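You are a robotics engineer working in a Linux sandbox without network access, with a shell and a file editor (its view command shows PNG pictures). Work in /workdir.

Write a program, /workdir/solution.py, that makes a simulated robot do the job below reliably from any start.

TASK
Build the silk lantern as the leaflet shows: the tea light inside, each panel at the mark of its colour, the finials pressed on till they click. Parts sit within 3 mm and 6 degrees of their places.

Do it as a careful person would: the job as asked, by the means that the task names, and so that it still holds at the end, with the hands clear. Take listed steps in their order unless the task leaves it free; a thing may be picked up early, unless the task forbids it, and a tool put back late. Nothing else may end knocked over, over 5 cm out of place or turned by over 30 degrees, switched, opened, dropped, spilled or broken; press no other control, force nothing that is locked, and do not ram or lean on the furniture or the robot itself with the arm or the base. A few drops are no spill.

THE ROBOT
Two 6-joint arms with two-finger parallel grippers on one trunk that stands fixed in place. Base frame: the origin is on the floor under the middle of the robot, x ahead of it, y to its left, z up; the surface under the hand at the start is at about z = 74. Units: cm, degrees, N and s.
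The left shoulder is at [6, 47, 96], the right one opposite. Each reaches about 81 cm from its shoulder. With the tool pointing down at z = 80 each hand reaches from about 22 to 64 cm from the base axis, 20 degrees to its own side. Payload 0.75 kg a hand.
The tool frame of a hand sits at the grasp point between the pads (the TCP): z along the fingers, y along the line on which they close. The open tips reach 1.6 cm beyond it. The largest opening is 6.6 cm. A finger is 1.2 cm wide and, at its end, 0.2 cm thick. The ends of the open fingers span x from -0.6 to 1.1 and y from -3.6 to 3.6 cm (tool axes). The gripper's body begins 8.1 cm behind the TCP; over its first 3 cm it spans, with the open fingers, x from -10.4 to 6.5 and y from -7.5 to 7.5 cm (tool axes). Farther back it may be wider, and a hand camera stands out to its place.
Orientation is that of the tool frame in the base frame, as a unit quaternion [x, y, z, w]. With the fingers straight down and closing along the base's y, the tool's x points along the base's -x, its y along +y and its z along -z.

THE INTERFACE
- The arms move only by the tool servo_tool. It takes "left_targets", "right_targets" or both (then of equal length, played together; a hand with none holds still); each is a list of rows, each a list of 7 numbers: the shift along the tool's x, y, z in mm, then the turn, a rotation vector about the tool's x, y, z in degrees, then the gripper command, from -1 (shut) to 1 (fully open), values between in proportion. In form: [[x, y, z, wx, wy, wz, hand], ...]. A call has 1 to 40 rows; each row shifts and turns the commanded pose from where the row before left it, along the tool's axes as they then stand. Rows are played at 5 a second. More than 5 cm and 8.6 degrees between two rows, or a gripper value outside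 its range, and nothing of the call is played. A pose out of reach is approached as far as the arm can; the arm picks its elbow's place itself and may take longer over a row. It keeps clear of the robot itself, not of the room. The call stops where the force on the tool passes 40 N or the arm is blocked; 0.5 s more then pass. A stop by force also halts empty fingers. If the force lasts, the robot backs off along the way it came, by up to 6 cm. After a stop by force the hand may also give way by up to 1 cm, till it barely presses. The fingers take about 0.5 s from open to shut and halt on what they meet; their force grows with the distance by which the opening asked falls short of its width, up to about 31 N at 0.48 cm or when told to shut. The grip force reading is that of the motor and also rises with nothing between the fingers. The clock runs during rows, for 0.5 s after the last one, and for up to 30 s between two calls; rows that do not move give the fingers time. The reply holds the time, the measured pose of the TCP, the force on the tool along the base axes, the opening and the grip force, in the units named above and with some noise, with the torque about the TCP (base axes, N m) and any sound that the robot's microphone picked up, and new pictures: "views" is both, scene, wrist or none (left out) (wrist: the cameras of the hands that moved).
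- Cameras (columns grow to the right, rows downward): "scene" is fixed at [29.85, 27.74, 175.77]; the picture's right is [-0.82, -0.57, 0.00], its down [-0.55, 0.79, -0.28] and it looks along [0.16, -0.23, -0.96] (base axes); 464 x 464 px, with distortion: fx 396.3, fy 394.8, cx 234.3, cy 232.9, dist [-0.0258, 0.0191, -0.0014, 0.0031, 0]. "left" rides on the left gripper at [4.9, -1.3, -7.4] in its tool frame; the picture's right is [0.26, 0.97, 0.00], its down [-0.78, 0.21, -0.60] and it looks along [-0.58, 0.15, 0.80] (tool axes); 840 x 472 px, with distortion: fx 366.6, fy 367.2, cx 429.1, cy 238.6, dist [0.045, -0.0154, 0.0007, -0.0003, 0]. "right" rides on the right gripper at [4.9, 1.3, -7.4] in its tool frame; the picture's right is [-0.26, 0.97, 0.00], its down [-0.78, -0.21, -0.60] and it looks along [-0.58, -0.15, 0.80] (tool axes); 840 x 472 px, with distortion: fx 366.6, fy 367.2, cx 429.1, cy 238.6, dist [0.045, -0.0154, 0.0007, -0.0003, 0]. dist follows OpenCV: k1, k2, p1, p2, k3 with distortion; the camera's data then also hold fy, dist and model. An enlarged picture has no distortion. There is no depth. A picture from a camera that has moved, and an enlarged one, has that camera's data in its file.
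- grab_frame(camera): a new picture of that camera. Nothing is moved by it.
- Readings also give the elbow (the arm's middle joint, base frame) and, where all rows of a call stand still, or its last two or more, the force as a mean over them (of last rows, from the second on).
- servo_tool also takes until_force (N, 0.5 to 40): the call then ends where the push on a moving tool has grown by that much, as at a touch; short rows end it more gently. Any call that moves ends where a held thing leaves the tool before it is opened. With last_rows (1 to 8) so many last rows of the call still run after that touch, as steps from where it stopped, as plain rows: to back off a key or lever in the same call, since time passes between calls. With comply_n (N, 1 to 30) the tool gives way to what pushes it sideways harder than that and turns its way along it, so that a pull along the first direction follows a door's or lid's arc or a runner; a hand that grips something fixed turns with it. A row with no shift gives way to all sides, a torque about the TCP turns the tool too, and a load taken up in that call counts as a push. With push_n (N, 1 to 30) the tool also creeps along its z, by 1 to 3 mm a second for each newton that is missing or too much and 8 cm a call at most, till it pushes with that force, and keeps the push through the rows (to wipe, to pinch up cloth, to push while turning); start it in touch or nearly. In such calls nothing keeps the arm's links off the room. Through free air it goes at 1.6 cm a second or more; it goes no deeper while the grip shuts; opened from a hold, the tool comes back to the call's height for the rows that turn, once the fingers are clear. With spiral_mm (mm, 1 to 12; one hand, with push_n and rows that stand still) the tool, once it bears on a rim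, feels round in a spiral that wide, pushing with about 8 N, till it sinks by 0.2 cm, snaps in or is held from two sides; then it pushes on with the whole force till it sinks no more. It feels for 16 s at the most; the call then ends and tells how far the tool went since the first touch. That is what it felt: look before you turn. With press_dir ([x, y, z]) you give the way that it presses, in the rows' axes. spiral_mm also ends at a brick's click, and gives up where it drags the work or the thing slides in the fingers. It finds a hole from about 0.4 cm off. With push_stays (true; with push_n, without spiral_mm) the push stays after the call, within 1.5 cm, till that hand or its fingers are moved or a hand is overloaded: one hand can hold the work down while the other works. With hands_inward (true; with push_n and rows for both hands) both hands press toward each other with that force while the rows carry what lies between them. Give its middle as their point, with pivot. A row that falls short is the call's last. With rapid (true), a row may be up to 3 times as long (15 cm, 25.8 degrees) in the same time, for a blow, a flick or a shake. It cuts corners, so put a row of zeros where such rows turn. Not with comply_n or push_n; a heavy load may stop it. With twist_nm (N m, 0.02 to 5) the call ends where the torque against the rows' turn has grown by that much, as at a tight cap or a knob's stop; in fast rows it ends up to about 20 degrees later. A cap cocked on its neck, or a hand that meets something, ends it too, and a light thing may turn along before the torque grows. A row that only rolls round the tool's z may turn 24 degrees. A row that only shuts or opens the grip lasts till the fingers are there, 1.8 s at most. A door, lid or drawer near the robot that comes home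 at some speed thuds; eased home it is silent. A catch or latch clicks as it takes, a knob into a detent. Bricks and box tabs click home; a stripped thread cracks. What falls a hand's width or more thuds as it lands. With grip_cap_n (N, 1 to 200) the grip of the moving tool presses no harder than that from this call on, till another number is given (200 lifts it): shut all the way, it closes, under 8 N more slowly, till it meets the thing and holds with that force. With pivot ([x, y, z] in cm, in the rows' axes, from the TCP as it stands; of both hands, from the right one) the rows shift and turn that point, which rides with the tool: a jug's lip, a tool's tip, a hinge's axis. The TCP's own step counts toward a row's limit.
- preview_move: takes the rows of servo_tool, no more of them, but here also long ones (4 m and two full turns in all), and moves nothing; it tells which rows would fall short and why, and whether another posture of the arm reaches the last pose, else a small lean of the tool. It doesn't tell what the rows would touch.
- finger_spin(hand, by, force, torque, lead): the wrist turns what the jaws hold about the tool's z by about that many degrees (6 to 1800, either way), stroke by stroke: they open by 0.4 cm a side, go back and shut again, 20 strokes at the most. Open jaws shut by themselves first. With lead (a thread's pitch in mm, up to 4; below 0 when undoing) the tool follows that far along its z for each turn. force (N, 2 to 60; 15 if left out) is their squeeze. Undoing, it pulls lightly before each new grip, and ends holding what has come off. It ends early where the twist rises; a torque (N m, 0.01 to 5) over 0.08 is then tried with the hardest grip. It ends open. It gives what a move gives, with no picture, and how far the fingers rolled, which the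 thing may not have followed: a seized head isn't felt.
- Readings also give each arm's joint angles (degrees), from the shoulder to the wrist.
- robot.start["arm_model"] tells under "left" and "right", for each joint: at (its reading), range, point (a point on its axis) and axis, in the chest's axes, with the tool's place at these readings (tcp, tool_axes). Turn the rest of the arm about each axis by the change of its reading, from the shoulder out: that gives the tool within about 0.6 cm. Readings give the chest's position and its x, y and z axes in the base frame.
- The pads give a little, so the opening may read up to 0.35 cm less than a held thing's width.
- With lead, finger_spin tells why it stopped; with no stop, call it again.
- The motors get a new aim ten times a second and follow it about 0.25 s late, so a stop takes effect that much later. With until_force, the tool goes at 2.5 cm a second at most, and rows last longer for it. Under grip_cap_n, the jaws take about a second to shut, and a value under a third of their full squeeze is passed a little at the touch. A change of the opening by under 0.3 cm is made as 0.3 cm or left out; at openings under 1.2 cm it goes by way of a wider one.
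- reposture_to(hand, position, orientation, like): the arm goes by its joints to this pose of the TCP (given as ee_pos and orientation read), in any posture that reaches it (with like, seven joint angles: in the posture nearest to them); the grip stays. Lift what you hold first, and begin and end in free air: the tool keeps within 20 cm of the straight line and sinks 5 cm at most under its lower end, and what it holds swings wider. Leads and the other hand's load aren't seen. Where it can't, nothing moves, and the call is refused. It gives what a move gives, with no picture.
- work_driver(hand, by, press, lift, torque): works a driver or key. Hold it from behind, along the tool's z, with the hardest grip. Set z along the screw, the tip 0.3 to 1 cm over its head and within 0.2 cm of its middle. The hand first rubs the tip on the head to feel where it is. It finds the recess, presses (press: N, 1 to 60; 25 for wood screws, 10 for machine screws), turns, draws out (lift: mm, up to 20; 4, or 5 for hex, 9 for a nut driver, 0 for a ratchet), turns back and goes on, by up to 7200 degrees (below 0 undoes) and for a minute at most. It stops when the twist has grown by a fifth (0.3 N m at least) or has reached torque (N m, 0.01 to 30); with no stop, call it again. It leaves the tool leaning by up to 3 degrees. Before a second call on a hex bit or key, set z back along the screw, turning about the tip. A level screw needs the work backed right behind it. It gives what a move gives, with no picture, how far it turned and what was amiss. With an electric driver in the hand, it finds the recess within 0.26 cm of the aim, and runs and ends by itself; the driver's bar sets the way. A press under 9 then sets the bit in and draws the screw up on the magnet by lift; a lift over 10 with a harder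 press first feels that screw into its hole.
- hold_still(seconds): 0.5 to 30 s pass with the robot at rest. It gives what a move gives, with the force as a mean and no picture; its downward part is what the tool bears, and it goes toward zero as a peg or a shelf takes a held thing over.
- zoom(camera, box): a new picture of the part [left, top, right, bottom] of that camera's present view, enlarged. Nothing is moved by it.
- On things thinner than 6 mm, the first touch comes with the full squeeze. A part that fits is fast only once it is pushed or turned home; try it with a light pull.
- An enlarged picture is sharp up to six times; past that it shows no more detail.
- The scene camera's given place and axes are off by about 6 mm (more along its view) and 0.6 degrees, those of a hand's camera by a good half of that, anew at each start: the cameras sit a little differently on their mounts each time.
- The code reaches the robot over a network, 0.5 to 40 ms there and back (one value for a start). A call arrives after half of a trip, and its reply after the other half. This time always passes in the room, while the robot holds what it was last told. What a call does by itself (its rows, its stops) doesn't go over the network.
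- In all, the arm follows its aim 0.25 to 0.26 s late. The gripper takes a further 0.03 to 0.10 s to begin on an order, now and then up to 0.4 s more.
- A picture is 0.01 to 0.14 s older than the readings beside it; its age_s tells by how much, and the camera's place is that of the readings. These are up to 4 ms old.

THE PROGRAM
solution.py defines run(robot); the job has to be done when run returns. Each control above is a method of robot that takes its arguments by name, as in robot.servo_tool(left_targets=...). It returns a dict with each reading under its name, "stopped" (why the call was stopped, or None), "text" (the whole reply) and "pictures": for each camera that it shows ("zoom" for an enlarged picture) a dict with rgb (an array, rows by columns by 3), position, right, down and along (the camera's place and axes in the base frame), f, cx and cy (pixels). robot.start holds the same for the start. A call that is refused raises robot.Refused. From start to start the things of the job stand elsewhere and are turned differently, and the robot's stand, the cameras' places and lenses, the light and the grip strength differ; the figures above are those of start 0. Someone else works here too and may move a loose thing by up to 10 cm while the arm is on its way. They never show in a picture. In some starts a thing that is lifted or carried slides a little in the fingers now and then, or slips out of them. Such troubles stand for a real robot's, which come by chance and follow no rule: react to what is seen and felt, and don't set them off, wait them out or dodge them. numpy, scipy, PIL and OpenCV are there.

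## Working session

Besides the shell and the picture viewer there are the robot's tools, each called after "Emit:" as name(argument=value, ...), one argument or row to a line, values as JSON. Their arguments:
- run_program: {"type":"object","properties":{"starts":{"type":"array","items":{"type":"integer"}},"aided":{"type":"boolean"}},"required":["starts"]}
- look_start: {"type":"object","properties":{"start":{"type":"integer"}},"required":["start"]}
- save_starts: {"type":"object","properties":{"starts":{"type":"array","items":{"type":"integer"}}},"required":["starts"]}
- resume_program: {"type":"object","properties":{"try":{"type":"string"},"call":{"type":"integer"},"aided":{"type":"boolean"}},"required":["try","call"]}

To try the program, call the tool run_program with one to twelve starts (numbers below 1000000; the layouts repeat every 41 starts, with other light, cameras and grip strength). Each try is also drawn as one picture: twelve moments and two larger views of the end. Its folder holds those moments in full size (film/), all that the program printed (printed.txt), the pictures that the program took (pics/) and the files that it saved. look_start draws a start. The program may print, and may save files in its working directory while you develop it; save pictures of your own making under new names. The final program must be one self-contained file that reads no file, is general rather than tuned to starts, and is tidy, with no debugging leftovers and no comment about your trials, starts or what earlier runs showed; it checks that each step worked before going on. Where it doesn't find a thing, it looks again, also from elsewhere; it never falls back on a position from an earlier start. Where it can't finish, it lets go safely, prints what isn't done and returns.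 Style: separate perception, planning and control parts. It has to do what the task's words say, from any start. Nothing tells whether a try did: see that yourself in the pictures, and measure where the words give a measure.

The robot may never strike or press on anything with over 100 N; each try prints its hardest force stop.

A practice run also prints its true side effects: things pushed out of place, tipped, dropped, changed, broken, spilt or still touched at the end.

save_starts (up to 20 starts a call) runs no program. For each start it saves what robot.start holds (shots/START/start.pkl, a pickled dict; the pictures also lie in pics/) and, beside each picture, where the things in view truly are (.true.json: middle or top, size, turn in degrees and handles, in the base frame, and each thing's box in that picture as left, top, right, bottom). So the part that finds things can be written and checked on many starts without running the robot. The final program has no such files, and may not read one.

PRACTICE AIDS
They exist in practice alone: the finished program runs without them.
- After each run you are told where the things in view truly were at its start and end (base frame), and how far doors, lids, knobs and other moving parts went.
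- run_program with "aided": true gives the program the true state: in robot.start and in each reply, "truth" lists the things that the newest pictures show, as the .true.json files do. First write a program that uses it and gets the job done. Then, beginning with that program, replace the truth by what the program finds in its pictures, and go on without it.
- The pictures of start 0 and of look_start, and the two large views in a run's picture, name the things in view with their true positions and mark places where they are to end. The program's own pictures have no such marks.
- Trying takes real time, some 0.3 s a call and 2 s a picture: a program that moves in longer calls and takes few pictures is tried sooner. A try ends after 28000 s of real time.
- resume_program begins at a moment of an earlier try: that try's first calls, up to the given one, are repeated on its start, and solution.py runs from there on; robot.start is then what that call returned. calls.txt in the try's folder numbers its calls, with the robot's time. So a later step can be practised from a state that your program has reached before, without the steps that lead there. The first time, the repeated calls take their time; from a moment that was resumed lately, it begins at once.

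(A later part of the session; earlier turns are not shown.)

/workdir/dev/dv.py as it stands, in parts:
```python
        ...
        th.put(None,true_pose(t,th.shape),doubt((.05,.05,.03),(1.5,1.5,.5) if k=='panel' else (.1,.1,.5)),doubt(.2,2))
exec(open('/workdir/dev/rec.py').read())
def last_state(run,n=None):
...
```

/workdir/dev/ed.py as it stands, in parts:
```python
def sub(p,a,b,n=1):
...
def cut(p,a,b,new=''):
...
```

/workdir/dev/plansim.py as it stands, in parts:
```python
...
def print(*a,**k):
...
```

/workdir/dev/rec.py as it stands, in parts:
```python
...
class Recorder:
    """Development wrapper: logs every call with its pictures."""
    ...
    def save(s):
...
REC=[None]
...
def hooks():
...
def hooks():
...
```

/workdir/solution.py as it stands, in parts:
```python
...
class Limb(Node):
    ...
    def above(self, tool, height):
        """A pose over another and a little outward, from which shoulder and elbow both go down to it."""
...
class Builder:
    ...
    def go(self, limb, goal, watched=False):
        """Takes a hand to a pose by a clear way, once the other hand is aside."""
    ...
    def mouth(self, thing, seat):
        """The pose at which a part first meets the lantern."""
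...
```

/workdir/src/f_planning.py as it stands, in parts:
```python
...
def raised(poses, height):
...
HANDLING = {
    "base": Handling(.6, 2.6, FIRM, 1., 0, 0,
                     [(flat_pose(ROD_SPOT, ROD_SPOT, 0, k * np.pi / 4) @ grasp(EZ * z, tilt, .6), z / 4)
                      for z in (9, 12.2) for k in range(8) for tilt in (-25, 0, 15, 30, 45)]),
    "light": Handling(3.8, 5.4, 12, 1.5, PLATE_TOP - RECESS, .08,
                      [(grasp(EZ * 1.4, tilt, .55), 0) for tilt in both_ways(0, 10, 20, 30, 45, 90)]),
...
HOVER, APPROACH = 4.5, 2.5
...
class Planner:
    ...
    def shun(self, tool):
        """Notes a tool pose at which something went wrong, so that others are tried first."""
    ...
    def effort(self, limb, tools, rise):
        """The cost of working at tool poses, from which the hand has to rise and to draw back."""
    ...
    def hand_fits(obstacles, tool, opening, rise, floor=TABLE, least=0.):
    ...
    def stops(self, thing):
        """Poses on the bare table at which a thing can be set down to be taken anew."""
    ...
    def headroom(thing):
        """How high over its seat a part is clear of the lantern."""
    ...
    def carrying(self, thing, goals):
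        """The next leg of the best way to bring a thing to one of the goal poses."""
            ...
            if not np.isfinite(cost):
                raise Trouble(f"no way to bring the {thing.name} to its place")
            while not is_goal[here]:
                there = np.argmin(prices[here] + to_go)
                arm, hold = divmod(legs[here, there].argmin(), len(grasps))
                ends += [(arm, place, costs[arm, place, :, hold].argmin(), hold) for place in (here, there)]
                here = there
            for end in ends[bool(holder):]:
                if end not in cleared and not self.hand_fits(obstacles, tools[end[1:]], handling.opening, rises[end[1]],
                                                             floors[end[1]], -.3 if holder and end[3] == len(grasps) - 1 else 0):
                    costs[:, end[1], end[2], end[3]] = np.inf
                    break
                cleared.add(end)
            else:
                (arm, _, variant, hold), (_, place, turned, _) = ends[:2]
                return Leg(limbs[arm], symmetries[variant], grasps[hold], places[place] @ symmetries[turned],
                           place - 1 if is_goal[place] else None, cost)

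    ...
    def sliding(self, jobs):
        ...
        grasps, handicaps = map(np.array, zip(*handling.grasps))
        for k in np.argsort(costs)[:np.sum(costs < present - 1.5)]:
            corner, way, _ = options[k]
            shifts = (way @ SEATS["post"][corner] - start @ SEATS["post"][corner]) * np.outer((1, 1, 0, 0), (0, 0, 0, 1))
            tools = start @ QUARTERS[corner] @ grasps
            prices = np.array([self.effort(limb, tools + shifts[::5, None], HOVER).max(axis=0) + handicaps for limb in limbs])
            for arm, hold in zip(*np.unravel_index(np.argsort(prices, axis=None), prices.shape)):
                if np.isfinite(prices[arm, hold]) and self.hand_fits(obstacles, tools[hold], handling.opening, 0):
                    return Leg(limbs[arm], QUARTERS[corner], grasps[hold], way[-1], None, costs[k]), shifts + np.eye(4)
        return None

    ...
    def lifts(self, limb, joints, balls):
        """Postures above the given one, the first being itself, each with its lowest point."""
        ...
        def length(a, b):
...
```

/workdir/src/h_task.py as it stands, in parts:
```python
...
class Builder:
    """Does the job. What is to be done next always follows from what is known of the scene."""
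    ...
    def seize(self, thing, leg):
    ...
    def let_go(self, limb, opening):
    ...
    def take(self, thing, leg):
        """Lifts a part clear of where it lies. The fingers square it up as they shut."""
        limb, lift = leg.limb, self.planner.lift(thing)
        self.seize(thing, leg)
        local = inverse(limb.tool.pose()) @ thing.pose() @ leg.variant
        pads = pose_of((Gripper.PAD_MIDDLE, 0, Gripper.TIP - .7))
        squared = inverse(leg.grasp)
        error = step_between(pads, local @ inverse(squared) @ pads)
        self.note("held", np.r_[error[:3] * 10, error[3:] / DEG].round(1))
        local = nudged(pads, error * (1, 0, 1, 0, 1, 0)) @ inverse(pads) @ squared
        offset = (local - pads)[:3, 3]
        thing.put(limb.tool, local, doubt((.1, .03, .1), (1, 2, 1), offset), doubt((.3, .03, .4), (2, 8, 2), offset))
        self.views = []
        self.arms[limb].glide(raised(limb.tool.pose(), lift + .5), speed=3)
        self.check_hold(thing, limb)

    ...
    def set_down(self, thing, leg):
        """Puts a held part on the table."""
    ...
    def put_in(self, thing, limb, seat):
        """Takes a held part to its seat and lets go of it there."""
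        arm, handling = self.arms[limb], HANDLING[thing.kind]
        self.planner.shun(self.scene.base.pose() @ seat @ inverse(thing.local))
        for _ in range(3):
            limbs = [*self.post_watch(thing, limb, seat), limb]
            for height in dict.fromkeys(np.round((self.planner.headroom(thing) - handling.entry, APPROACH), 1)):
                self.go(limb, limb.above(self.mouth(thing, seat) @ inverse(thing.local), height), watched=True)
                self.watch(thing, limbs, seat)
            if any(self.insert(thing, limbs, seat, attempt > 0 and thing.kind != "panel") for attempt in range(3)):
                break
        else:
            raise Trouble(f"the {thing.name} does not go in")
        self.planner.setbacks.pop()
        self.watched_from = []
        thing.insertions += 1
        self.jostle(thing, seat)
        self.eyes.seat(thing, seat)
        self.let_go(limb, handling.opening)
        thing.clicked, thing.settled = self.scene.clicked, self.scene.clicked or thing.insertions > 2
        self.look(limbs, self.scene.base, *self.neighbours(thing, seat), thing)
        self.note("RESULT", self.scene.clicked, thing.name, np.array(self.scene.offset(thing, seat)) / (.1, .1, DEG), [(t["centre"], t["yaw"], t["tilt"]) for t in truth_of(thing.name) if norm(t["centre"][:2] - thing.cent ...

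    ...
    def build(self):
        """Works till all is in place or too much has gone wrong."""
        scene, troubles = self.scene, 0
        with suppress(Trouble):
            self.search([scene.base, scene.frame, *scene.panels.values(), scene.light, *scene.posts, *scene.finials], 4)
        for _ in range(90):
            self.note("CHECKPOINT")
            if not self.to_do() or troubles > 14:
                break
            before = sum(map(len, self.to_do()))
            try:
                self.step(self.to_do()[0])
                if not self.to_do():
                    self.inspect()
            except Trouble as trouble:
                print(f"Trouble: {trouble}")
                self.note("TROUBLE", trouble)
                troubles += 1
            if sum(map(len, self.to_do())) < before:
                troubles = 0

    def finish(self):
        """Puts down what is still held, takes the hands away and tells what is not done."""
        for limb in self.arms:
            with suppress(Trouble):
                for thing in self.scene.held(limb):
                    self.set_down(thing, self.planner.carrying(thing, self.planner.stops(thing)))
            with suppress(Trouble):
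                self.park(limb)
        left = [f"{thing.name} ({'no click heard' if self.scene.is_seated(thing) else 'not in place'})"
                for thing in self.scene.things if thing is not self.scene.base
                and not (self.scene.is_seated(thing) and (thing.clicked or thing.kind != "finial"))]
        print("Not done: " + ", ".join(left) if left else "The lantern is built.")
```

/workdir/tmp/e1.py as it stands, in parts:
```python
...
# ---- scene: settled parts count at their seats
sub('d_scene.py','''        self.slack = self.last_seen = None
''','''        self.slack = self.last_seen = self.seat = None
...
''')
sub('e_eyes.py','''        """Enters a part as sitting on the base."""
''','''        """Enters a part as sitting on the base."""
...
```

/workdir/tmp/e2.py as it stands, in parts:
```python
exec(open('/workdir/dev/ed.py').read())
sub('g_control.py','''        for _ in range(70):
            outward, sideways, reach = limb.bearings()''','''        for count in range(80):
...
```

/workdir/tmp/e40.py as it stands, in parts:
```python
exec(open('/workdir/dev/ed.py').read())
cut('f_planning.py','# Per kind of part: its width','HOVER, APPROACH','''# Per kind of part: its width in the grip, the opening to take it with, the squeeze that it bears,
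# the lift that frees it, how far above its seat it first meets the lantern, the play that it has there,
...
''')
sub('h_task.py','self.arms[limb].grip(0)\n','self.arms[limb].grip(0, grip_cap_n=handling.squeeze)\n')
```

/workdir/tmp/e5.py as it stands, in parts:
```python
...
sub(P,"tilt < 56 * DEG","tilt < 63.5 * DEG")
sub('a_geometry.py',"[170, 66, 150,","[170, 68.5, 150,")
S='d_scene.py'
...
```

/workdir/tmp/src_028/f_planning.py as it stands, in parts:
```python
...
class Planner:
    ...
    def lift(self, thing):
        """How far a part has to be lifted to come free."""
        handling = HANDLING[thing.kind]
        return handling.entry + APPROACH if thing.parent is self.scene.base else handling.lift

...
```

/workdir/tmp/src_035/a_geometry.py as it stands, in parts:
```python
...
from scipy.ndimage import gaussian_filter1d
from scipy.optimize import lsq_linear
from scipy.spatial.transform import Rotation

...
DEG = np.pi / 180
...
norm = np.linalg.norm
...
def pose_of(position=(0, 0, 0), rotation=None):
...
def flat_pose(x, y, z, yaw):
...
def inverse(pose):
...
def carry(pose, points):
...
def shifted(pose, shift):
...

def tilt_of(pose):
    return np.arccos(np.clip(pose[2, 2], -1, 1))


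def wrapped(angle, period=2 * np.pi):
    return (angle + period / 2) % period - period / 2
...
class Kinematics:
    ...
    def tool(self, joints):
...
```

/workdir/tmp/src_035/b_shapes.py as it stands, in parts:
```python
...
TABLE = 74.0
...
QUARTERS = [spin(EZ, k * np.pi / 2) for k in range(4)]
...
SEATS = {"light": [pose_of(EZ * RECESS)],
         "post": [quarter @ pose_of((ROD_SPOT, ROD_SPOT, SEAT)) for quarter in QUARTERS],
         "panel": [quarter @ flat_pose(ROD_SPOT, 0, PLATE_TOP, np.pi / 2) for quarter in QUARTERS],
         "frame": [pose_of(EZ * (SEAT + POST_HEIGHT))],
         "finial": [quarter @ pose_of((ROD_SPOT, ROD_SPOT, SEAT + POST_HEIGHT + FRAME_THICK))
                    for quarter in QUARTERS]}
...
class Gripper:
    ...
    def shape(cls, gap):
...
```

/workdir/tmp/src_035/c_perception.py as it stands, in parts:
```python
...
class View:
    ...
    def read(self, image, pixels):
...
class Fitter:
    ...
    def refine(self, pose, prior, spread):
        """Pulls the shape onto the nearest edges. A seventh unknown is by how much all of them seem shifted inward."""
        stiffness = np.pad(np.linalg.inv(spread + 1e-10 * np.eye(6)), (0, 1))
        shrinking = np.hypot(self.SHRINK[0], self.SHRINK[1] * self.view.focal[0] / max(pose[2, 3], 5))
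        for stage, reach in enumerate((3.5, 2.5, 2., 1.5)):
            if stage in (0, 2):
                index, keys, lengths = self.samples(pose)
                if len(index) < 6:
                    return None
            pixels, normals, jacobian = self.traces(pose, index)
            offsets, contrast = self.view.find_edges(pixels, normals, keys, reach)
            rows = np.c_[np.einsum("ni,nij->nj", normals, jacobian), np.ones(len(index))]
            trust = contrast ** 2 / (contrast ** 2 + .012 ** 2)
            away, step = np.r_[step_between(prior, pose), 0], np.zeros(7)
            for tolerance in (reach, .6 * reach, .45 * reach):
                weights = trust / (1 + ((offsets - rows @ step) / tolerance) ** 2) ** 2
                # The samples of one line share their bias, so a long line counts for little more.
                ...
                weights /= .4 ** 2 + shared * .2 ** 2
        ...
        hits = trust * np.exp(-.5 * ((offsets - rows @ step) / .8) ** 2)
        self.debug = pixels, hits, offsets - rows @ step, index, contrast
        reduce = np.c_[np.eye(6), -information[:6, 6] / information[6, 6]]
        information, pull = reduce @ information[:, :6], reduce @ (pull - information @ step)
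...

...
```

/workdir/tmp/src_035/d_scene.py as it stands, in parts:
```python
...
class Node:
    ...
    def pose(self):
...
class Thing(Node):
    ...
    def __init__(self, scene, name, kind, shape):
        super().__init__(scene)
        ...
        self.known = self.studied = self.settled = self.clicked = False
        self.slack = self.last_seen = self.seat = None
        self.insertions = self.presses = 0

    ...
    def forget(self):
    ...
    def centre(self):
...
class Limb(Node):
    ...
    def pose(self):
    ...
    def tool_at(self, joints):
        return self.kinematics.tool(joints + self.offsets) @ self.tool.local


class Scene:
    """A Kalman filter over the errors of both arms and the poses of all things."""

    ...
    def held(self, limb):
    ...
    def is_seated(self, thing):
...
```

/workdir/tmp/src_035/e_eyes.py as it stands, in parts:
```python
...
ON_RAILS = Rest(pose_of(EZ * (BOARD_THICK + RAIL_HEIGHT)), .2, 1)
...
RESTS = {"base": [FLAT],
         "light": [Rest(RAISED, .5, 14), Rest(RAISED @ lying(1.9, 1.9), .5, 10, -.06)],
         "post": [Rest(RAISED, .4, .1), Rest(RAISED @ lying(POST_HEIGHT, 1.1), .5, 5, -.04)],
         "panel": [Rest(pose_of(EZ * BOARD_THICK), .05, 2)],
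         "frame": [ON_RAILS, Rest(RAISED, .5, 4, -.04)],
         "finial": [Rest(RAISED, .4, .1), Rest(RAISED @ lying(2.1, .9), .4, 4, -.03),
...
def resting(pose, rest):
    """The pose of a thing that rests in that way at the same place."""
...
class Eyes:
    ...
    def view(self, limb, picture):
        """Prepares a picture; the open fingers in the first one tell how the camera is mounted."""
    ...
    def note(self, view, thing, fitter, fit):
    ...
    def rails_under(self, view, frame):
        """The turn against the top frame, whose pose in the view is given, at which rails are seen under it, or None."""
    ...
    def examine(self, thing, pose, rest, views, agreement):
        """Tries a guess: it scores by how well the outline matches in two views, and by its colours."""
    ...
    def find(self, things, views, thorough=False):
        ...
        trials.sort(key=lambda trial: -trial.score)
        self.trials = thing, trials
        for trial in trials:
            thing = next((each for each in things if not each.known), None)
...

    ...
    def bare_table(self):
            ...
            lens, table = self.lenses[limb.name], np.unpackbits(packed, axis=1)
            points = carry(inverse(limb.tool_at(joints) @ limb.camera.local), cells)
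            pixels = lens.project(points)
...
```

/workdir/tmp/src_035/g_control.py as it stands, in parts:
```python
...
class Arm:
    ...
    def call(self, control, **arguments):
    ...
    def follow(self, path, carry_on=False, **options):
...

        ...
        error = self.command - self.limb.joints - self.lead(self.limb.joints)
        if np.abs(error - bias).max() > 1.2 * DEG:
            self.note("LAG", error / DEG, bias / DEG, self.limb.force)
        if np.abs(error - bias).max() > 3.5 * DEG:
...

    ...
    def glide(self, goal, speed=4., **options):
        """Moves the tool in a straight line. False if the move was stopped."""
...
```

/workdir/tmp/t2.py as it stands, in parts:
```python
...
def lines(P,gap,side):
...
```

```bash
cd /workdir; cat > dev/final.py <<'E'
"""Writes the final program: the sources without their development lines."""
import re,glob,sys,ast
text=''.join(open(f).read() for f in sorted(glob.glob('/workdir/src/*.py')))
text=re.sub(r'    def note\(self[^\n]*\n        pass\n\n','',text)
text=''.join(l for l in text.splitlines(True) if not(re.match(r'\s*self\.note\(',l) or l.rstrip().endswith('# dev')))
assert 'note(' not in text and 'truth' not in text and 'debug' not in text
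tree=ast.parse(text);out=sys.argv[1] if len(sys.argv)>1 else '/workdir/tmp/final.py'
open(out,'w').write(text)
for i,l in enumerate(text.split('\n'),1):
    if len(l)>120:print('long',i,len(l),l.strip()[:150])
names=[n.id for n in ast.walk(tree) if isinstance(n,ast.Name) and isinstance(n.ctx,ast.Load)]+[n.attr for n in ast.walk(tree) if isinstance(n,ast.Attribute) and isinstance(n.ctx,ast.Load)]
for n in ast.walk(tree):
    if isinstance(n,(ast.FunctionDef,ast.ClassDef)) and n.name not in names and not n.name.startswith('__'):print('unused def',n.name)
    if isinstance(n,ast.alias) and (n.asname or n.name) not in names:print('unused import',n.name)
    if isinstance(n,ast.Attribute) and isinstance(n.ctx,ast.Store) and n.attr not in names:print('unused attr',n.attr,n.lineno)
    if isinstance(n,ast.FunctionDef):
        loads={m.id for m in ast.walk(n) if isinstance(m,ast.Name) and isinstance(m.ctx,ast.Load)}
        for m in ast.walk(n):
            v=m.id if isinstance(m,ast.Name) and isinstance(m.ctx,ast.Store) else m.arg if isinstance(m,ast.arg) else None
            if v and v not in loads and v not in('_','self','cls'):print('unused local',n.name,v)
for n in ast.walk(tree):
    if isinstance(n,ast.Name) and isinstance(n.ctx,ast.Store) and n.id not in names and n.id!='_':print('unused name',n.id,n.lineno)
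print(len(text.split('\n')),'lines ->',out)
E
cat > tmp/e41.py <<'E'
exec(open('/workdir/dev/ed.py').read())
sub('a_geometry.py','from scipy.optimize import lsq_linear\n','')
sub('c_perception.py','index, contrast\n        reduce','index, contrast  # dev\n        reduce')
sub('e_eyes.py','self.trials = thing, trials\n','self.trials = thing, trials  # dev\n')
sub('g_control.py','.max() > 1.2 * DEG:\n','.max() > 1.2 * DEG:  # dev\n')
E
python tmp/e41.py; python dev/final.py
```

```text
long 556 125 self.distances = np.array([cv2.convertScaleAbs(np.minimum(cv2.distanceTransform(m, cv2.DIST_L2, 3), 99), alpha=4)
long 1125 122 elif thing is self.scene.frame and not thing.parent and (quarter := self.rails_under(view, fit.pose)) is not None:
long 1137 121 """The turn against the top frame, whose pose in the view is given, at which rails are seen under it, or None."""
long 1227 127 views = sorted(views, key=lambda view: norm((view.limb.tool_at(view.joints) @ view.limb.camera.local)[:3, 3] - centre))
long 1228 125 return [self.examine(thing, flat_pose(*centre[:2], TABLE, yaw * DEG) @ rest.pose, rest, views, agreement + rest.odds)
long 1251 121 if agreement > .05 and len(trials) < 3 + 5 * len(things) and len(nearby) < 3 and max(nearby, default=0) < .9:
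long 1252 126 trials.append(self.examine(thing, guess, rest, sorted(views, key=lambda other: other is not view), agreement))
long 1467 124 reaches = np.array([norm((points - limb.kinematics.shoulder)[:, :2], axis=1) for limb in self.scene.limbs.values()])
long 1524 129 floors[end[1]], -.3 if holder and end[3] == len(grasps) - 1 else 0):
long 1572 123 puts = np.array([np.min(self.effort(limb, goals[:, None, None] @ holds, self.headroom(thing)) + extras, axis=1)
long 1619 121 shifts = (way @ SEATS["post"][corner] - start @ SEATS["post"][corner]) * np.outer((1, 1, 0, 0), (0, 0, 0, 1))
long 1621 126 prices = np.array([self.effort(limb, tools + shifts[::5, None], HOVER).max(axis=0) + handicaps for limb in limbs])
long 1662 124 costs[shift] = self.effort(limb, shifted(last.pose(), shift * row) @ holds, handling.lift).min() - shift / 5
long 1724 126 for (first, low1), (second, low2) in itertools.product(*(self.lifts(limb, joints, balls) for joints in (start, end))):
long 1727 125 cost = length(start, first) + length(first, second) + length(second, end) + lowness * np.clip(span / 4 - 1, 0, 3)
long 1782 128 stands = np.concatenate([[limb.tool.pose()], (cameras[:, None] @ rolls).reshape(-1, 4, 4) @ inverse(limb.camera.local)])
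long 1857 124 reply = self.call(self.robot.servo_tool, **{self.limb.name + "_targets": np.round(rows, 7).tolist()}, **options)
long 1885 124 error = .6 * np.clip(error, -.6 * DEG, .6 * DEG) * ((self.limb.joints - before) * (2 * self.senses - 1) > .15 * DEG)
long 2312 125 return error[2] < -.55 * depth and norm(error[:2]) < .3 and norm(error[3:5]) < max(3 * DEG, .27 / thing.shape.radius)
unused def tilt_of
unused def Builder
unused local read_marks votes
unused local read_marks votes
unused local put_in arm
unused def build
unused name votes 1131
unused name votes 1134
2501 lines -> /workdir/tmp/final.py
```

```bash
cd /workdir; cat > tmp/e42.py <<'E'
exec(open('/workdir/dev/ed.py').read())
sub('a_geometry.py','''def tilt_of(pose):
    return np.arccos(np.clip(pose[2, 2], -1, 1))


''','')
open('/workdir/dev/rec.py','a').write("def tilt_of(pose):return np.arccos(np.clip(pose[2,2],-1,1))\n")
sub('c_perception.py','''            self.distances = np.array([cv2.convertScaleAbs(np.minimum(cv2.distanceTransform(m, cv2.DIST_L2, 3), 99), alpha=4)
                                       for m in maps])
''','''            distances = (np.minimum(cv2.distanceTransform(each, cv2.DIST_L2, 3), 99) for each in maps)
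            self.distances = np.array([cv2.convertScaleAbs(each, alpha=4) for each in distances])
''')
sub('e_eyes.py','''        elif thing is self.scene.frame and not thing.parent and (quarter := self.rails_under(view, fit.pose)) is not None:
            self.scene.rails = [resting(thing.pose() @ quarter, ON_RAILS)]
''','''        elif thing is self.scene.frame and not thing.parent:
            quarter = self.rails_under(view, fit.pose)
            if quarter is not None:
                self.scene.rails = [resting(thing.pose() @ quarter, ON_RAILS)]
''')
sub('e_eyes.py','"""The turn against the top frame, whose pose in the view is given, at which rails are seen under it, or None."""',
 '"""The turn at which rails are seen under the top frame, whose pose in the view is given, or None."""')
sub('e_eyes.py','''        views = sorted(views, key=lambda view: norm((view.limb.tool_at(view.joints) @ view.limb.camera.local)[:3, 3] - centre))
        return [self.examine(thing, flat_pose(*centre[:2], TABLE, yaw * DEG) @ rest.pose, rest, views, agreement + rest.odds)
                for rest in RESTS[thing.kind][1:] for yaw in range(0, 360, 30)]
''','''        views = sorted(views, key=lambda view: norm(view.limb.camera_at(view.joints)[:3, 3] - centre))
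        spots = [flat_pose(*centre[:2], TABLE, yaw * DEG) for yaw in range(0, 360, 30)]
        return [self.examine(thing, spot @ rest.pose, rest, views, agreement + rest.odds)
                for rest in RESTS[thing.kind][1:] for spot in spots]
''')
sub('e_eyes.py','inverse(limb.tool_at(joints) @ limb.camera.local)','inverse(limb.camera_at(joints))')
sub('d_scene.py','''        return self.kinematics.tool(joints + self.offsets) @ self.tool.local
''','''        return self.kinematics.tool(joints + self.offsets) @ self.tool.local

    def camera_at(self, joints):
        return self.tool_at(joints) @ self.camera.local
''')
sub('e_eyes.py','''            if agreement > .05 and len(trials) < 3 + 5 * len(things) and len(nearby) < 3 and max(nearby, default=0) < .9:
                trials.append(self.examine(thing, guess, rest, sorted(views, key=lambda other: other is not view), agreement))
''','''            covered = len(nearby) > 2 or max(nearby, default=0) >= .9
            if agreement > .05 and len(trials) < 3 + 5 * len(things) and not covered:
                own_first = sorted(views, key=lambda other: other is not view)
                trials.append(self.examine(thing, guess, rest, own_first, agreement))
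''')
sub('f_planning.py','''        reaches = np.array([norm((points - limb.kinematics.shoulder)[:, :2], axis=1) for limb in self.scene.limbs.values()])
''','''        reaches = np.array([norm((points - limb.kinematics.shoulder)[:, :2], axis=1)
                            for limb in self.scene.limbs.values()])
''')
sub('f_planning.py','''                if end not in cleared and not self.hand_fits(obstacles, tools[end[1:]], handling.opening, rises[end[1]],
                                                             floors[end[1]], -.3 if holder and end[3] == len(grasps) - 1 else 0):
                    costs[:, end[1], end[2], end[3]] = np.inf
                    break
''','''                _, place, variant, hold = end
                least_room = -.3 if holder and hold == len(grasps) - 1 else 0
                if end not in cleared and not self.hand_fits(obstacles, tools[place, variant, hold], handling.opening,
                                                             rises[place], floors[place], least_room):
                    costs[:, place, variant, hold] = np.inf
                    break
''')
sub('f_planning.py','''            puts = np.array([np.min(self.effort(limb, goals[:, None, None] @ holds, self.headroom(thing)) + extras, axis=1)
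                             for limb in limbs])
''','''            tools = goals[:, None, None] @ holds
            puts = np.array([np.min(self.effort(limb, tools, self.headroom(thing)) + extras, axis=1) for limb in limbs])
''')
sub('f_planning.py','''            shifts = (way @ SEATS["post"][corner] - start @ SEATS["post"][corner]) * np.outer((1, 1, 0, 0), (0, 0, 0, 1))
            tools = start @ QUARTERS[corner] @ grasps
            prices = np.array([self.effort(limb, tools + shifts[::5, None], HOVER).max(axis=0) + handicaps for limb in limbs])
''','''            moves = np.array([pose_of(shift) for shift in ((way - start) @ SEATS["post"][corner])[:, :3, 3] * (1, 1, 0)])
            tools = start @ QUARTERS[corner] @ grasps
            prices = np.array([self.effort(limb, moves[::5, None] @ tools, HOVER).max(axis=0) + handicaps
                               for limb in limbs])
''')
sub('f_planning.py','way[-1], None, costs[k]), shifts + np.eye(4)','way[-1], None, costs[k]), moves')
sub('f_planning.py','''            moves = np.array([pose_of(shift) for shift in ((way - start) @ SEATS["post"][corner])[:, :3, 3] * (1, 1, 0)])
''','''            shifts = ((way - start) @ SEATS["post"][corner])[:, :3, 3] * (1, 1, 0)
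            moves = np.array([pose_of(shift) for shift in shifts])
''')
sub('f_planning.py','''                costs[shift] = self.effort(limb, shifted(last.pose(), shift * row) @ holds, handling.lift).min() - shift / 5
''','''                tools = shifted(last.pose(), shift * row) @ holds
                costs[shift] = self.effort(limb, tools, handling.lift).min() - shift / 5
''')
sub('f_planning.py','''        for (first, low1), (second, low2) in itertools.product(*(self.lifts(limb, joints, balls) for joints in (start, end))):
''','''        ups, downs = self.lifts(limb, start, balls), self.lifts(limb, end, balls)
        for (first, low1), (second, low2) in itertools.product(ups, downs):
''')
sub('f_planning.py','''            cost = length(start, first) + length(first, second) + length(second, end) + lowness * np.clip(span / 4 - 1, 0, 3)
            options.append((cost, [start, first, second, end]))
''','''            way = [start, first, second, end]
            options.append((sum(map(length, way, way[1:])) + lowness * np.clip(span / 4 - 1, 0, 3), way))
''')
sub('f_planning.py','''        stands = np.concatenate([[limb.tool.pose()], (cameras[:, None] @ rolls).reshape(-1, 4, 4) @ inverse(limb.camera.local)])
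''','''        stands = (cameras[:, None] @ rolls).reshape(-1, 4, 4) @ inverse(limb.camera.local)
        stands = np.concatenate([[limb.tool.pose()], stands])
''')
sub('g_control.py','''            reply = self.call(self.robot.servo_tool, **{self.limb.name + "_targets": np.round(rows, 7).tolist()}, **options)
''','''            targets = {self.limb.name + "_targets": np.round(rows, 7).tolist()}
            reply = self.call(self.robot.servo_tool, **targets, **options)
''')
sub('g_control.py','''        error = .6 * np.clip(error, -.6 * DEG, .6 * DEG) * ((self.limb.joints - before) * (2 * self.senses - 1) > .15 * DEG)
''','''        moved = (self.limb.joints - before) * (2 * self.senses - 1) > .15 * DEG
        error = .6 * np.clip(error, -.6 * DEG, .6 * DEG) * moved
''')
sub('h_task.py','''        return error[2] < -.55 * depth and norm(error[:2]) < .3 and norm(error[3:5]) < max(3 * DEG, .27 / thing.shape.radius)
''','''        upright = norm(error[3:5]) < max(3 * DEG, .27 / thing.shape.radius)
        return error[2] < -.55 * depth and norm(error[:2]) < .3 and upright
''')
sub('h_task.py','''        arm, handling = self.arms[limb], HANDLING[thing.kind]
        self.planner.shun(self.scene.base''','''        handling = HANDLING[thing.kind]
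        self.planner.shun(self.scene.base''')
sub('d_scene.py','self.slack = self.last_seen = self.seat = None','self.slack = self.last_seen = self.seat = self.origin = None')
sub('h_task.py','''        self.seize(thing, leg)
        local = inverse(limb.tool.pose())''','''        self.seize(thing, leg)
        thing.origin = thing.origin if thing.parent else thing.pose()
        local = inverse(limb.tool.pose())''')
cut('h_task.py','    def finish(self):',None,'''    def empty_hand(self, limb):
        """Puts what a hand holds on the table, or a panel back in the rack. If need be it is lowered where it is."""
        for _ in range(4):
            with suppress(Trouble):
                for thing in self.scene.held(limb):
                    places = [thing.origin] if thing.kind == "panel" else self.planner.stops(thing)
                    self.set_down(thing, self.planner.carrying(thing, places))
        for thing in self.scene.held(limb):
            height = carry(thing.pose(), thing.shape.point)[:, 2].min() - TABLE
            self.arms[limb].glide(raised(limb.tool.pose(), -height), speed=2, until_force=12)
            thing.forget()
            self.let_go(limb, HANDLING[thing.kind].opening)

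    def finish(self):
        """Lets go of what is still held, takes the hands away and tells what is not done."""
        for action, limb in itertools.product((self.empty_hand, self.park), self.arms):
            with suppress(Trouble):
                action(limb)
        left = [f"{thing.name} ({'no click heard' if self.scene.is_seated(thing) else 'not in place'})"
                for thing in self.scene.things if thing is not self.scene.base
                and not (self.scene.is_seated(thing) and (thing.clicked or thing.kind != "finial"))]
        print("Not done: " + ", ".join(left) if left else "The lantern is built.")


def run(robot):
    builder = Builder(robot)
    try:
        builder.build()
    except Exception as error:
        print(f"Giving up: {error!r}")
    builder.finish()
''')
sub('h_task.py','''            except Trouble as trouble:
                print(f"Trouble''','''            except (Trouble, np.linalg.LinAlgError) as trouble:
                print(f"Trouble''')
E
python tmp/e42.py; python dev/final.py; bash dev/mk.sh; sed -i 's/if not hasattr(t,.seat.):t.seat=None/if not hasattr(t,"origin"):t.origin=None\n        if not hasattr(t,"seat"):t.seat=None/' dev/plansim.py; bash dev/ps.sh 036_start6174:0,1 036_start6220:0,1 036_start6183:0 036_start6192:0
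```

```text
unused def run
unused local read_marks votes
unused local read_marks votes
unused name votes 1132
unused name votes 1135
2536 lines -> /workdir/tmp/final.py
OK   036_start6220 29 0 base 47,10 28s SLIDE(28,5,-83) ligL-0:1 posR+30:3 posR+8:0 posR+15:1 posR+15:1 panL-0:0 panL-0:0 panL-0:0 panL-0:0 fraR-0:0 finR-20:1 !!the finial has not clicked finR-10:3 !!the finial has not clicked finR-10:3 finR+45:6
OK   036_start6174 24 0 base 55,9 30s SLIDE(39,6,89) ligL+20:5* ligL-0:0 posR+8:5* posL+15:1 posR+22:2 posR+30:3 posR+38:5 panL-0:0 panL-0:0 panL-10:1 panL-0:1 fraR+10:1 finR-45:5 !!the finial has not clicked finR-20:3 !!the finial has not clicked finR+90:9* finR-45:5 finR-90:9* finR-45:5
OK   036_start6220 29 1 base 43,8 23s SLIDE(29,6,-11) ligL-0:1 posR+30:3 posR-22:3 posR-8:0 posR+15:1 panL-0:0 panL-0:0 panL-0:0 panL-0:0 fraR-0:0 finR-20:2 finR-20:3 finR-10:3 finR+45:6
OK   036_start6174 24 1 base 51,8 27s SLIDE(39,6,96) ligL+20:5* ligL-0:0 posR+8:5* posL+15:1 posR+30:3 posR+30:3 posR+38:5 panL-0:0 panL-0:0 panL-10:1 panL-0:1 fraR+10:1 finR-45:5 finR-20:3 finR+90:9* finR-45:5 finR-90:9* finR-45:5
OK   036_start6183 33 0 base 48,-3 25s SLIDE(37,-0,90) ligL-0:0 posR+30:3 posR+8:0 posR+15:1 posR+8:1 DRAW panL+30:4 panL+20:1 panL-0:0 DRAW panL-0:0 fraR-0:0 finR-20:1 !!the finial has not clicked finR-32:2 unwatched !!the finial has not clicked finR-32:2 finR+90:9* finR-45:5
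OK   036_start6192 1 0 base 46,1 27s SLIDE(32,-1,85) ligL+20:5* ligL-0:0 posR+22:1 posR-8:0 posR-0:0 posR-0:0 panL-10:1 panL-0:0 panL+20:2 panL-0:0 fraR-0:0 finR-32:2 !!the finial has not clicked finR-10:3 !!the finial has not clicked finR-10:3 finR-45:6
```

```bash
cd /workdir; cat src/*.py dev/rec.py > solution.py; cat >> solution.py <<'E'

_run=run
def run(robot):
    r=REC[0]=Recorder(robot);hooks()
    kind=("panel","post","frame")[int(os.getcwd().split('start')[-1])%3]
    to_do=Builder.to_do;Builder.to_do=lambda s:[t for t in to_do(s) if t[0].kind==kind]
    def abort(s,thing,limb,seat):
        s.go(limb,limb.above(s.mouth(thing,seat)@inverse(thing.local),s.planner.headroom(thing)-HANDLING[thing.kind].entry))
        raise SystemError("test abort")
    Builder.put_in=abort;Builder.site_base=lambda s,k:None
    try:_run(r)
    finally:r.save()
E
```

```text
(no output)
```

Emit:
run_program(
  starts=[6192,6193,6194,6195],
)

```text
start 6192: the program ran to its end; ended at 171 s after 64 calls; force stops 0; side effects: none; picture: runs/037_start6192/film.png
truly, at the start (base frame, cm): lantern base middle [46.9, 1.7, 80.3], turned -154.0 degrees; grooved post middle [48.5, -19.7, 79.5], turned -80.0 degrees; grooved post middle [54.8, -18.5, 79.5], turned -80.0 degrees; grooved post middle [49.5, -25.6, 79.5], turned -80.0 degrees; grooved post middle [55.9, -24.4, 79.5], turned -80.0 degrees; battery tea light middle [29.7, 29.4, 76.4], turned 164.0 degrees; red silk panel middle [44.9, 22.5, 79.3], turned -90.0 degrees; blue silk panel middle [55.9, 22.5, 79.3], turned -90.0 degrees; black silk panel middle [50.4, 22.5, 79.3], turned -90.0 degrees; yellow silk panel middle [39.4, 22.5, 79.3], turned -90.0 degrees; lantern top frame middle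 [38.7, -29.1, 76.4], turned -80.0 degrees; gold finial middle [51.0, -31.1, 75.8], turned 100.0 degrees; gold finial middle [54.8, -30.3, 75.8], turned -107.0 degrees; gold finial middle [51.9, -36.0, 75.8], turned 100.0 degrees; gold finial middle [60.2, -38.0, 74.9], turned 9.0 degrees; post board middle [45.4, -27.8, 75.2], turned -80.0 degrees
truly, at the end (base frame, cm): lantern base middle [46.9, 1.7, 80.3], turned -154.0 degrees; grooved post middle [48.5, -19.7, 79.5], turned -80.0 degrees; grooved post middle [54.8, -18.5, 79.5], turned -80.0 degrees; grooved post middle [49.5, -25.6, 79.5], turned -80.0 degrees; grooved post middle [55.9, -24.4, 79.5], turned -80.0 degrees; battery tea light middle [29.7, 29.4, 76.4], turned 164.0 degrees; red silk panel middle [44.9, 22.5, 79.3], turned -90.0 degrees; blue silk panel middle [55.9, 22.5, 79.3], turned -90.0 degrees; black silk panel middle [50.4, 22.5, 79.3], turned -90.0 degrees; yellow silk panel middle [39.4, 22.6, 79.3], turned -90.0 degrees; lantern top frame middle [38.7, -29.1, 76.4], turned -80.0 degrees; gold finial middle [51.9, -36.0, 75.8], turned 100.0 degrees; gold finial middle [60.2, -38.0, 74.9], turned 9.0 degrees; post board middle [45.4, -27.8, 75.2], turned -80.0 degrees; panel board middle [45.0, 22.5, 75.3], turned -90.0 degrees
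Giving up: SystemError('test abort')
Not done: tea light (not in place), post (not in place), post (not in place), post (not in place), post (not in place), yellow panel (not in place), red panel (not in place), black panel (not in place), blue panel (not in place), top frame (not in place), finial (not in place), finial (not in place), finial (not in place), finial (not in place)
calls 64 pictures 15 t 170.8 real 193 s, in calls 106 s

start 6193: the program ran to its end; ended at 184 s after 74 calls; force stops 0; side effects: none; picture: runs/037_start6193/film.png
truly, at the start (base frame, cm): lantern base middle [46.8, 5.8, 80.3], turned 14.0 degrees; grooved post middle [47.3, -11.4, 79.5], turned -89.0 degrees; grooved post middle [53.8, -11.3, 79.5], turned -89.0 degrees; grooved post middle [47.4, -17.4, 79.5], turned -89.0 degrees; grooved post middle [53.9, -17.3, 79.5], turned -89.0 degrees; battery tea light middle [32.4, 24.2, 76.7], turned -149.0 degrees; red silk panel middle [46.0, 25.7, 79.3], turned -83.0 degrees; blue silk panel middle [56.9, 27.1, 79.3], turned -83.0 degrees; black silk panel middle [51.5, 26.4, 79.3], turned -83.0 degrees; yellow silk panel middle [40.6, 25.0, 79.3], turned -83.0 degrees; lantern top frame middle [36.1, -19.0, 76.4], turned -89.0 degrees; gold finial middle [48.0, -23.1, 75.8], turned 91.0 degrees; gold finial middle [55.9, -21.0, 75.8], turned 38.0 degrees; gold finial middle [51.5, -33.2, 75.0], turned 66.0 degrees; gold finial middle [53.9, -28.0, 75.8], turned 91.0 degrees; post board middle [42.9, -18.9, 75.2], turned -89.0 degrees
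truly, at the end (base frame, cm): lantern base middle [46.8, 5.8, 80.3], turned 14.0 degrees; grooved post middle [47.3, -11.4, 79.5], turned -89.0 degrees; grooved post middle [53.8, -11.3, 79.5], turned -89.0 degrees; grooved post middle [45.3, 37.9, 78.7], turned -1.0 degrees; grooved post middle [53.9, -17.3, 79.5], turned -89.0 degrees; battery tea light middle [32.4, 24.2, 76.7], turned -149.0 degrees; red silk panel middle [46.0, 25.7, 79.3], turned -83.0 degrees; blue silk panel middle [56.9, 27.1, 79.3], turned -83.0 degrees; black silk panel middle [51.5, 26.4, 79.3], turned -83.0 degrees; yellow silk panel middle [40.6, 25.0, 79.3], turned -83.0 degrees; lantern top frame middle [36.1, -19.0, 76.4], turned -89.0 degrees; gold finial middle [48.0, -23.1, 75.8], turned 91.0 degrees; gold finial middle [51.5, -33.2, 75.0], turned 66.0 degrees; gold finial middle [53.9, -28.0, 75.8], turned 91.0 degrees; panel board middle [46.1, 25.7, 75.3], turned -83.0 degrees; post board middle [42.9, -18.9, 75.2], turned -89.0 degrees
Giving up: SystemError('test abort')
Not done: tea light (not in place), post (not in place), post (not in place), post (not in place), post (not in place), yellow panel (not in place), red panel (not in place), black panel (not in place), blue panel (not in place), top frame (not in place), finial (not in place), finial (not in place), finial (not in place), finial (not in place)
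calls 74 pictures 14 t 184.3 real 200 s, in calls 118 s

start 6194: the program ran to its end; ended at 136 s after 53 calls; force stops 0; side effects: none; picture: runs/037_start6194/film.png
truly, at the start (base frame, cm): lantern base middle [33.4, 12.6, 80.3], turned 87.0 degrees; grooved post middle [44.5, -8.0, 79.5], turned -90.0 degrees; grooved post middle [51.0, -8.0, 79.5], turned -90.0 degrees; grooved post middle [44.5, -14.0, 79.5], turned -90.0 degrees; grooved post middle [51.0, -14.0, 79.5], turned -90.0 degrees; battery tea light middle [29.8, 25.3, 76.7], turned 8.0 degrees; red silk panel middle [41.8, 33.2, 79.3], turned -82.0 degrees; blue silk panel middle [52.7, 34.6, 79.3], turned -82.0 degrees; black silk panel middle [47.2, 33.9, 79.3], turned -82.0 degrees; yellow silk panel middle [36.3, 32.4, 79.3], turned -82.0 degrees; lantern top frame middle [33.2, -15.5, 76.4], turned -90.0 degrees; gold finial middle [45.8, -17.8, 75.8], turned -111.0 degrees; gold finial middle [50.8, -19.7, 75.8], turned 90.0 degrees; gold finial middle [46.1, -23.6, 75.8], turned -103.0 degrees; gold finial middle [50.0, -28.0, 75.0], turned 157.0 degrees; post board middle [40.0, -15.5, 75.2], turned -90.0 degrees
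truly, at the end (base frame, cm): lantern base middle [33.4, 12.6, 80.3], turned 87.0 degrees; grooved post middle [44.5, -8.0, 79.5], turned -90.0 degrees; grooved post middle [51.0, -8.0, 79.5], turned -90.0 degrees; grooved post middle [44.5, -14.0, 79.5], turned -90.0 degrees; grooved post middle [51.0, -14.0, 79.5], turned -90.0 degrees; battery tea light middle [29.8, 25.3, 76.7], turned 8.0 degrees; red silk panel middle [41.8, 33.2, 79.3], turned -82.0 degrees; blue silk panel middle [52.7, 34.6, 79.3], turned -82.0 degrees; black silk panel middle [47.2, 33.9, 79.3], turned -82.0 degrees; yellow silk panel middle [36.3, 32.4, 79.3], turned -82.0 degrees; lantern top frame middle [33.3, -15.4, 76.4], turned -90.0 degrees; gold finial middle [45.8, -17.8, 75.8], turned -111.0 degrees; gold finial middle [50.8, -19.7, 75.8], turned 90.0 degrees; gold finial middle [46.1, -23.6, 75.8], turned -103.0 degrees; gold finial middle [50.0, -28.0, 75.0], turned 157.0 degrees; panel board middle [41.9, 33.2, 75.3], turned -82.0 degrees
Giving up: SystemError('test abort')
Not done: tea light (not in place), post (not in place), post (not in place), post (not in place), post (not in place), yellow panel (not in place), red panel (not in place), black panel (not in place), blue panel (not in place), top frame (not in place), finial (not in place), finial (not in place), finial (not in place), finial (not in place)
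calls 53 pictures 11 t 136.3 real 164 s, in calls 89 s

start 6195: the program ran to its end; ended at 123 s after 41 calls; force stops 0; side effects: none; picture: runs/037_start6195/film.png
truly, at the start (base frame, cm): lantern base middle [50.4, -2.0, 80.3], turned 92.0 degrees; grooved post middle [48.2, -23.8, 79.5], turned -92.0 degrees; grooved post middle [54.7, -24.0, 79.5], turned -92.0 degrees; grooved post middle [48.1, -29.8, 79.5], turned -92.0 degrees; grooved post middle [54.6, -30.0, 79.5], turned -92.0 degrees; battery tea light middle [35.0, 16.5, 76.7], turned -141.0 degrees; red silk panel middle [46.2, 20.1, 79.3], turned -100.0 degrees; blue silk panel middle [57.1, 18.3, 79.3], turned -100.0 degrees; black silk panel middle [51.7, 19.2, 79.3], turned -100.0 degrees; yellow silk panel middle [40.8, 21.0, 79.3], turned -100.0 degrees; lantern top frame middle [36.7, -31.0, 76.4], turned -92.0 degrees; gold finial middle [48.4, -35.5, 75.8], turned 88.0 degrees; gold finial middle [54.2, -35.7, 75.8], turned 88.0 degrees; gold finial middle [48.2, -40.5, 75.8], turned 88.0 degrees; gold finial middle [54.9, -42.4, 75.8], turned 32.0 degrees; post board middle [43.5, -31.2, 75.2], turned -92.0 degrees
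truly, at the end (base frame, cm): lantern base middle [50.4, -2.0, 80.3], turned 92.0 degrees; grooved post middle [48.2, -23.8, 79.5], turned -92.0 degrees; grooved post middle [54.7, -24.0, 79.5], turned -92.0 degrees; grooved post middle [48.1, -29.8, 79.5], turned -92.0 degrees; grooved post middle [54.6, -30.0, 79.5], turned -92.0 degrees; battery tea light middle [35.0, 16.5, 76.7], turned -141.0 degrees; red silk panel middle [46.2, 20.1, 79.3], turned -100.0 degrees; blue silk panel middle [57.1, 18.3, 79.3], turned -100.0 degrees; black silk panel middle [51.7, 19.2, 79.3], turned -100.0 degrees; yellow silk panel middle [40.8, 21.0, 79.3], turned -100.0 degrees; lantern top frame middle [36.7, -31.0, 76.4], turned -92.0 degrees; gold finial middle [48.4, -35.5, 75.8], turned 88.0 degrees; gold finial middle [54.2, -35.7, 75.8], turned 88.0 degrees; gold finial middle [48.2, -40.5, 75.8], turned 88.0 degrees; gold finial middle [54.9, -42.4, 75.8], turned 32.0 degrees; post board middle [43.5, -31.2, 75.2], turned -92.0 degrees
Trouble: no way to bring a yellow panel to its place
Trouble: no way to bring a yellow panel to its place
Trouble: no way to bring a yellow panel to its place
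Trouble: no way to bring a yellow panel to its place
Trouble: no way to bring a yellow panel to its place
Trouble: no way to bring a yellow panel to its place
Trouble: no way to bring a yellow panel to its place
Trouble: no way to bring a yellow panel to its place
Trouble: no way to bring a yellow panel to its place
Trouble: no way to bring a yellow panel to its place
Trouble: no way to bring a yellow panel to its place
Trouble: no way to bring a yellow panel to its place
Trouble: no way to bring a yellow panel to its place
Trouble: no way to bring a yellow panel to its place
Trouble: no way to bring a yellow panel to its place
Not done: tea light (not in place), post (not in place), post (not in place), post (not in place), post (not in place), yellow panel (not in place), red panel (not in place), black panel (not in place), blue panel (not in place), top frame (not in place), finial (not in place), finial (not in place), finial (not in place), finial (not in place)
calls 41 pictures 12 t 123.2 real 160 s, in calls 67 s
```

```bash
cd /workdir; cp -r src tmp/src_037; for d in runs/035_start* runs/037_start*; do rm -rf $d/raw_*.png $d/fit_*.jpg $d/pics; done; bash dev/mk.sh; df -h . | tail -1
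```

```text
/dev/vda        252G   46G   36G  56% /
```

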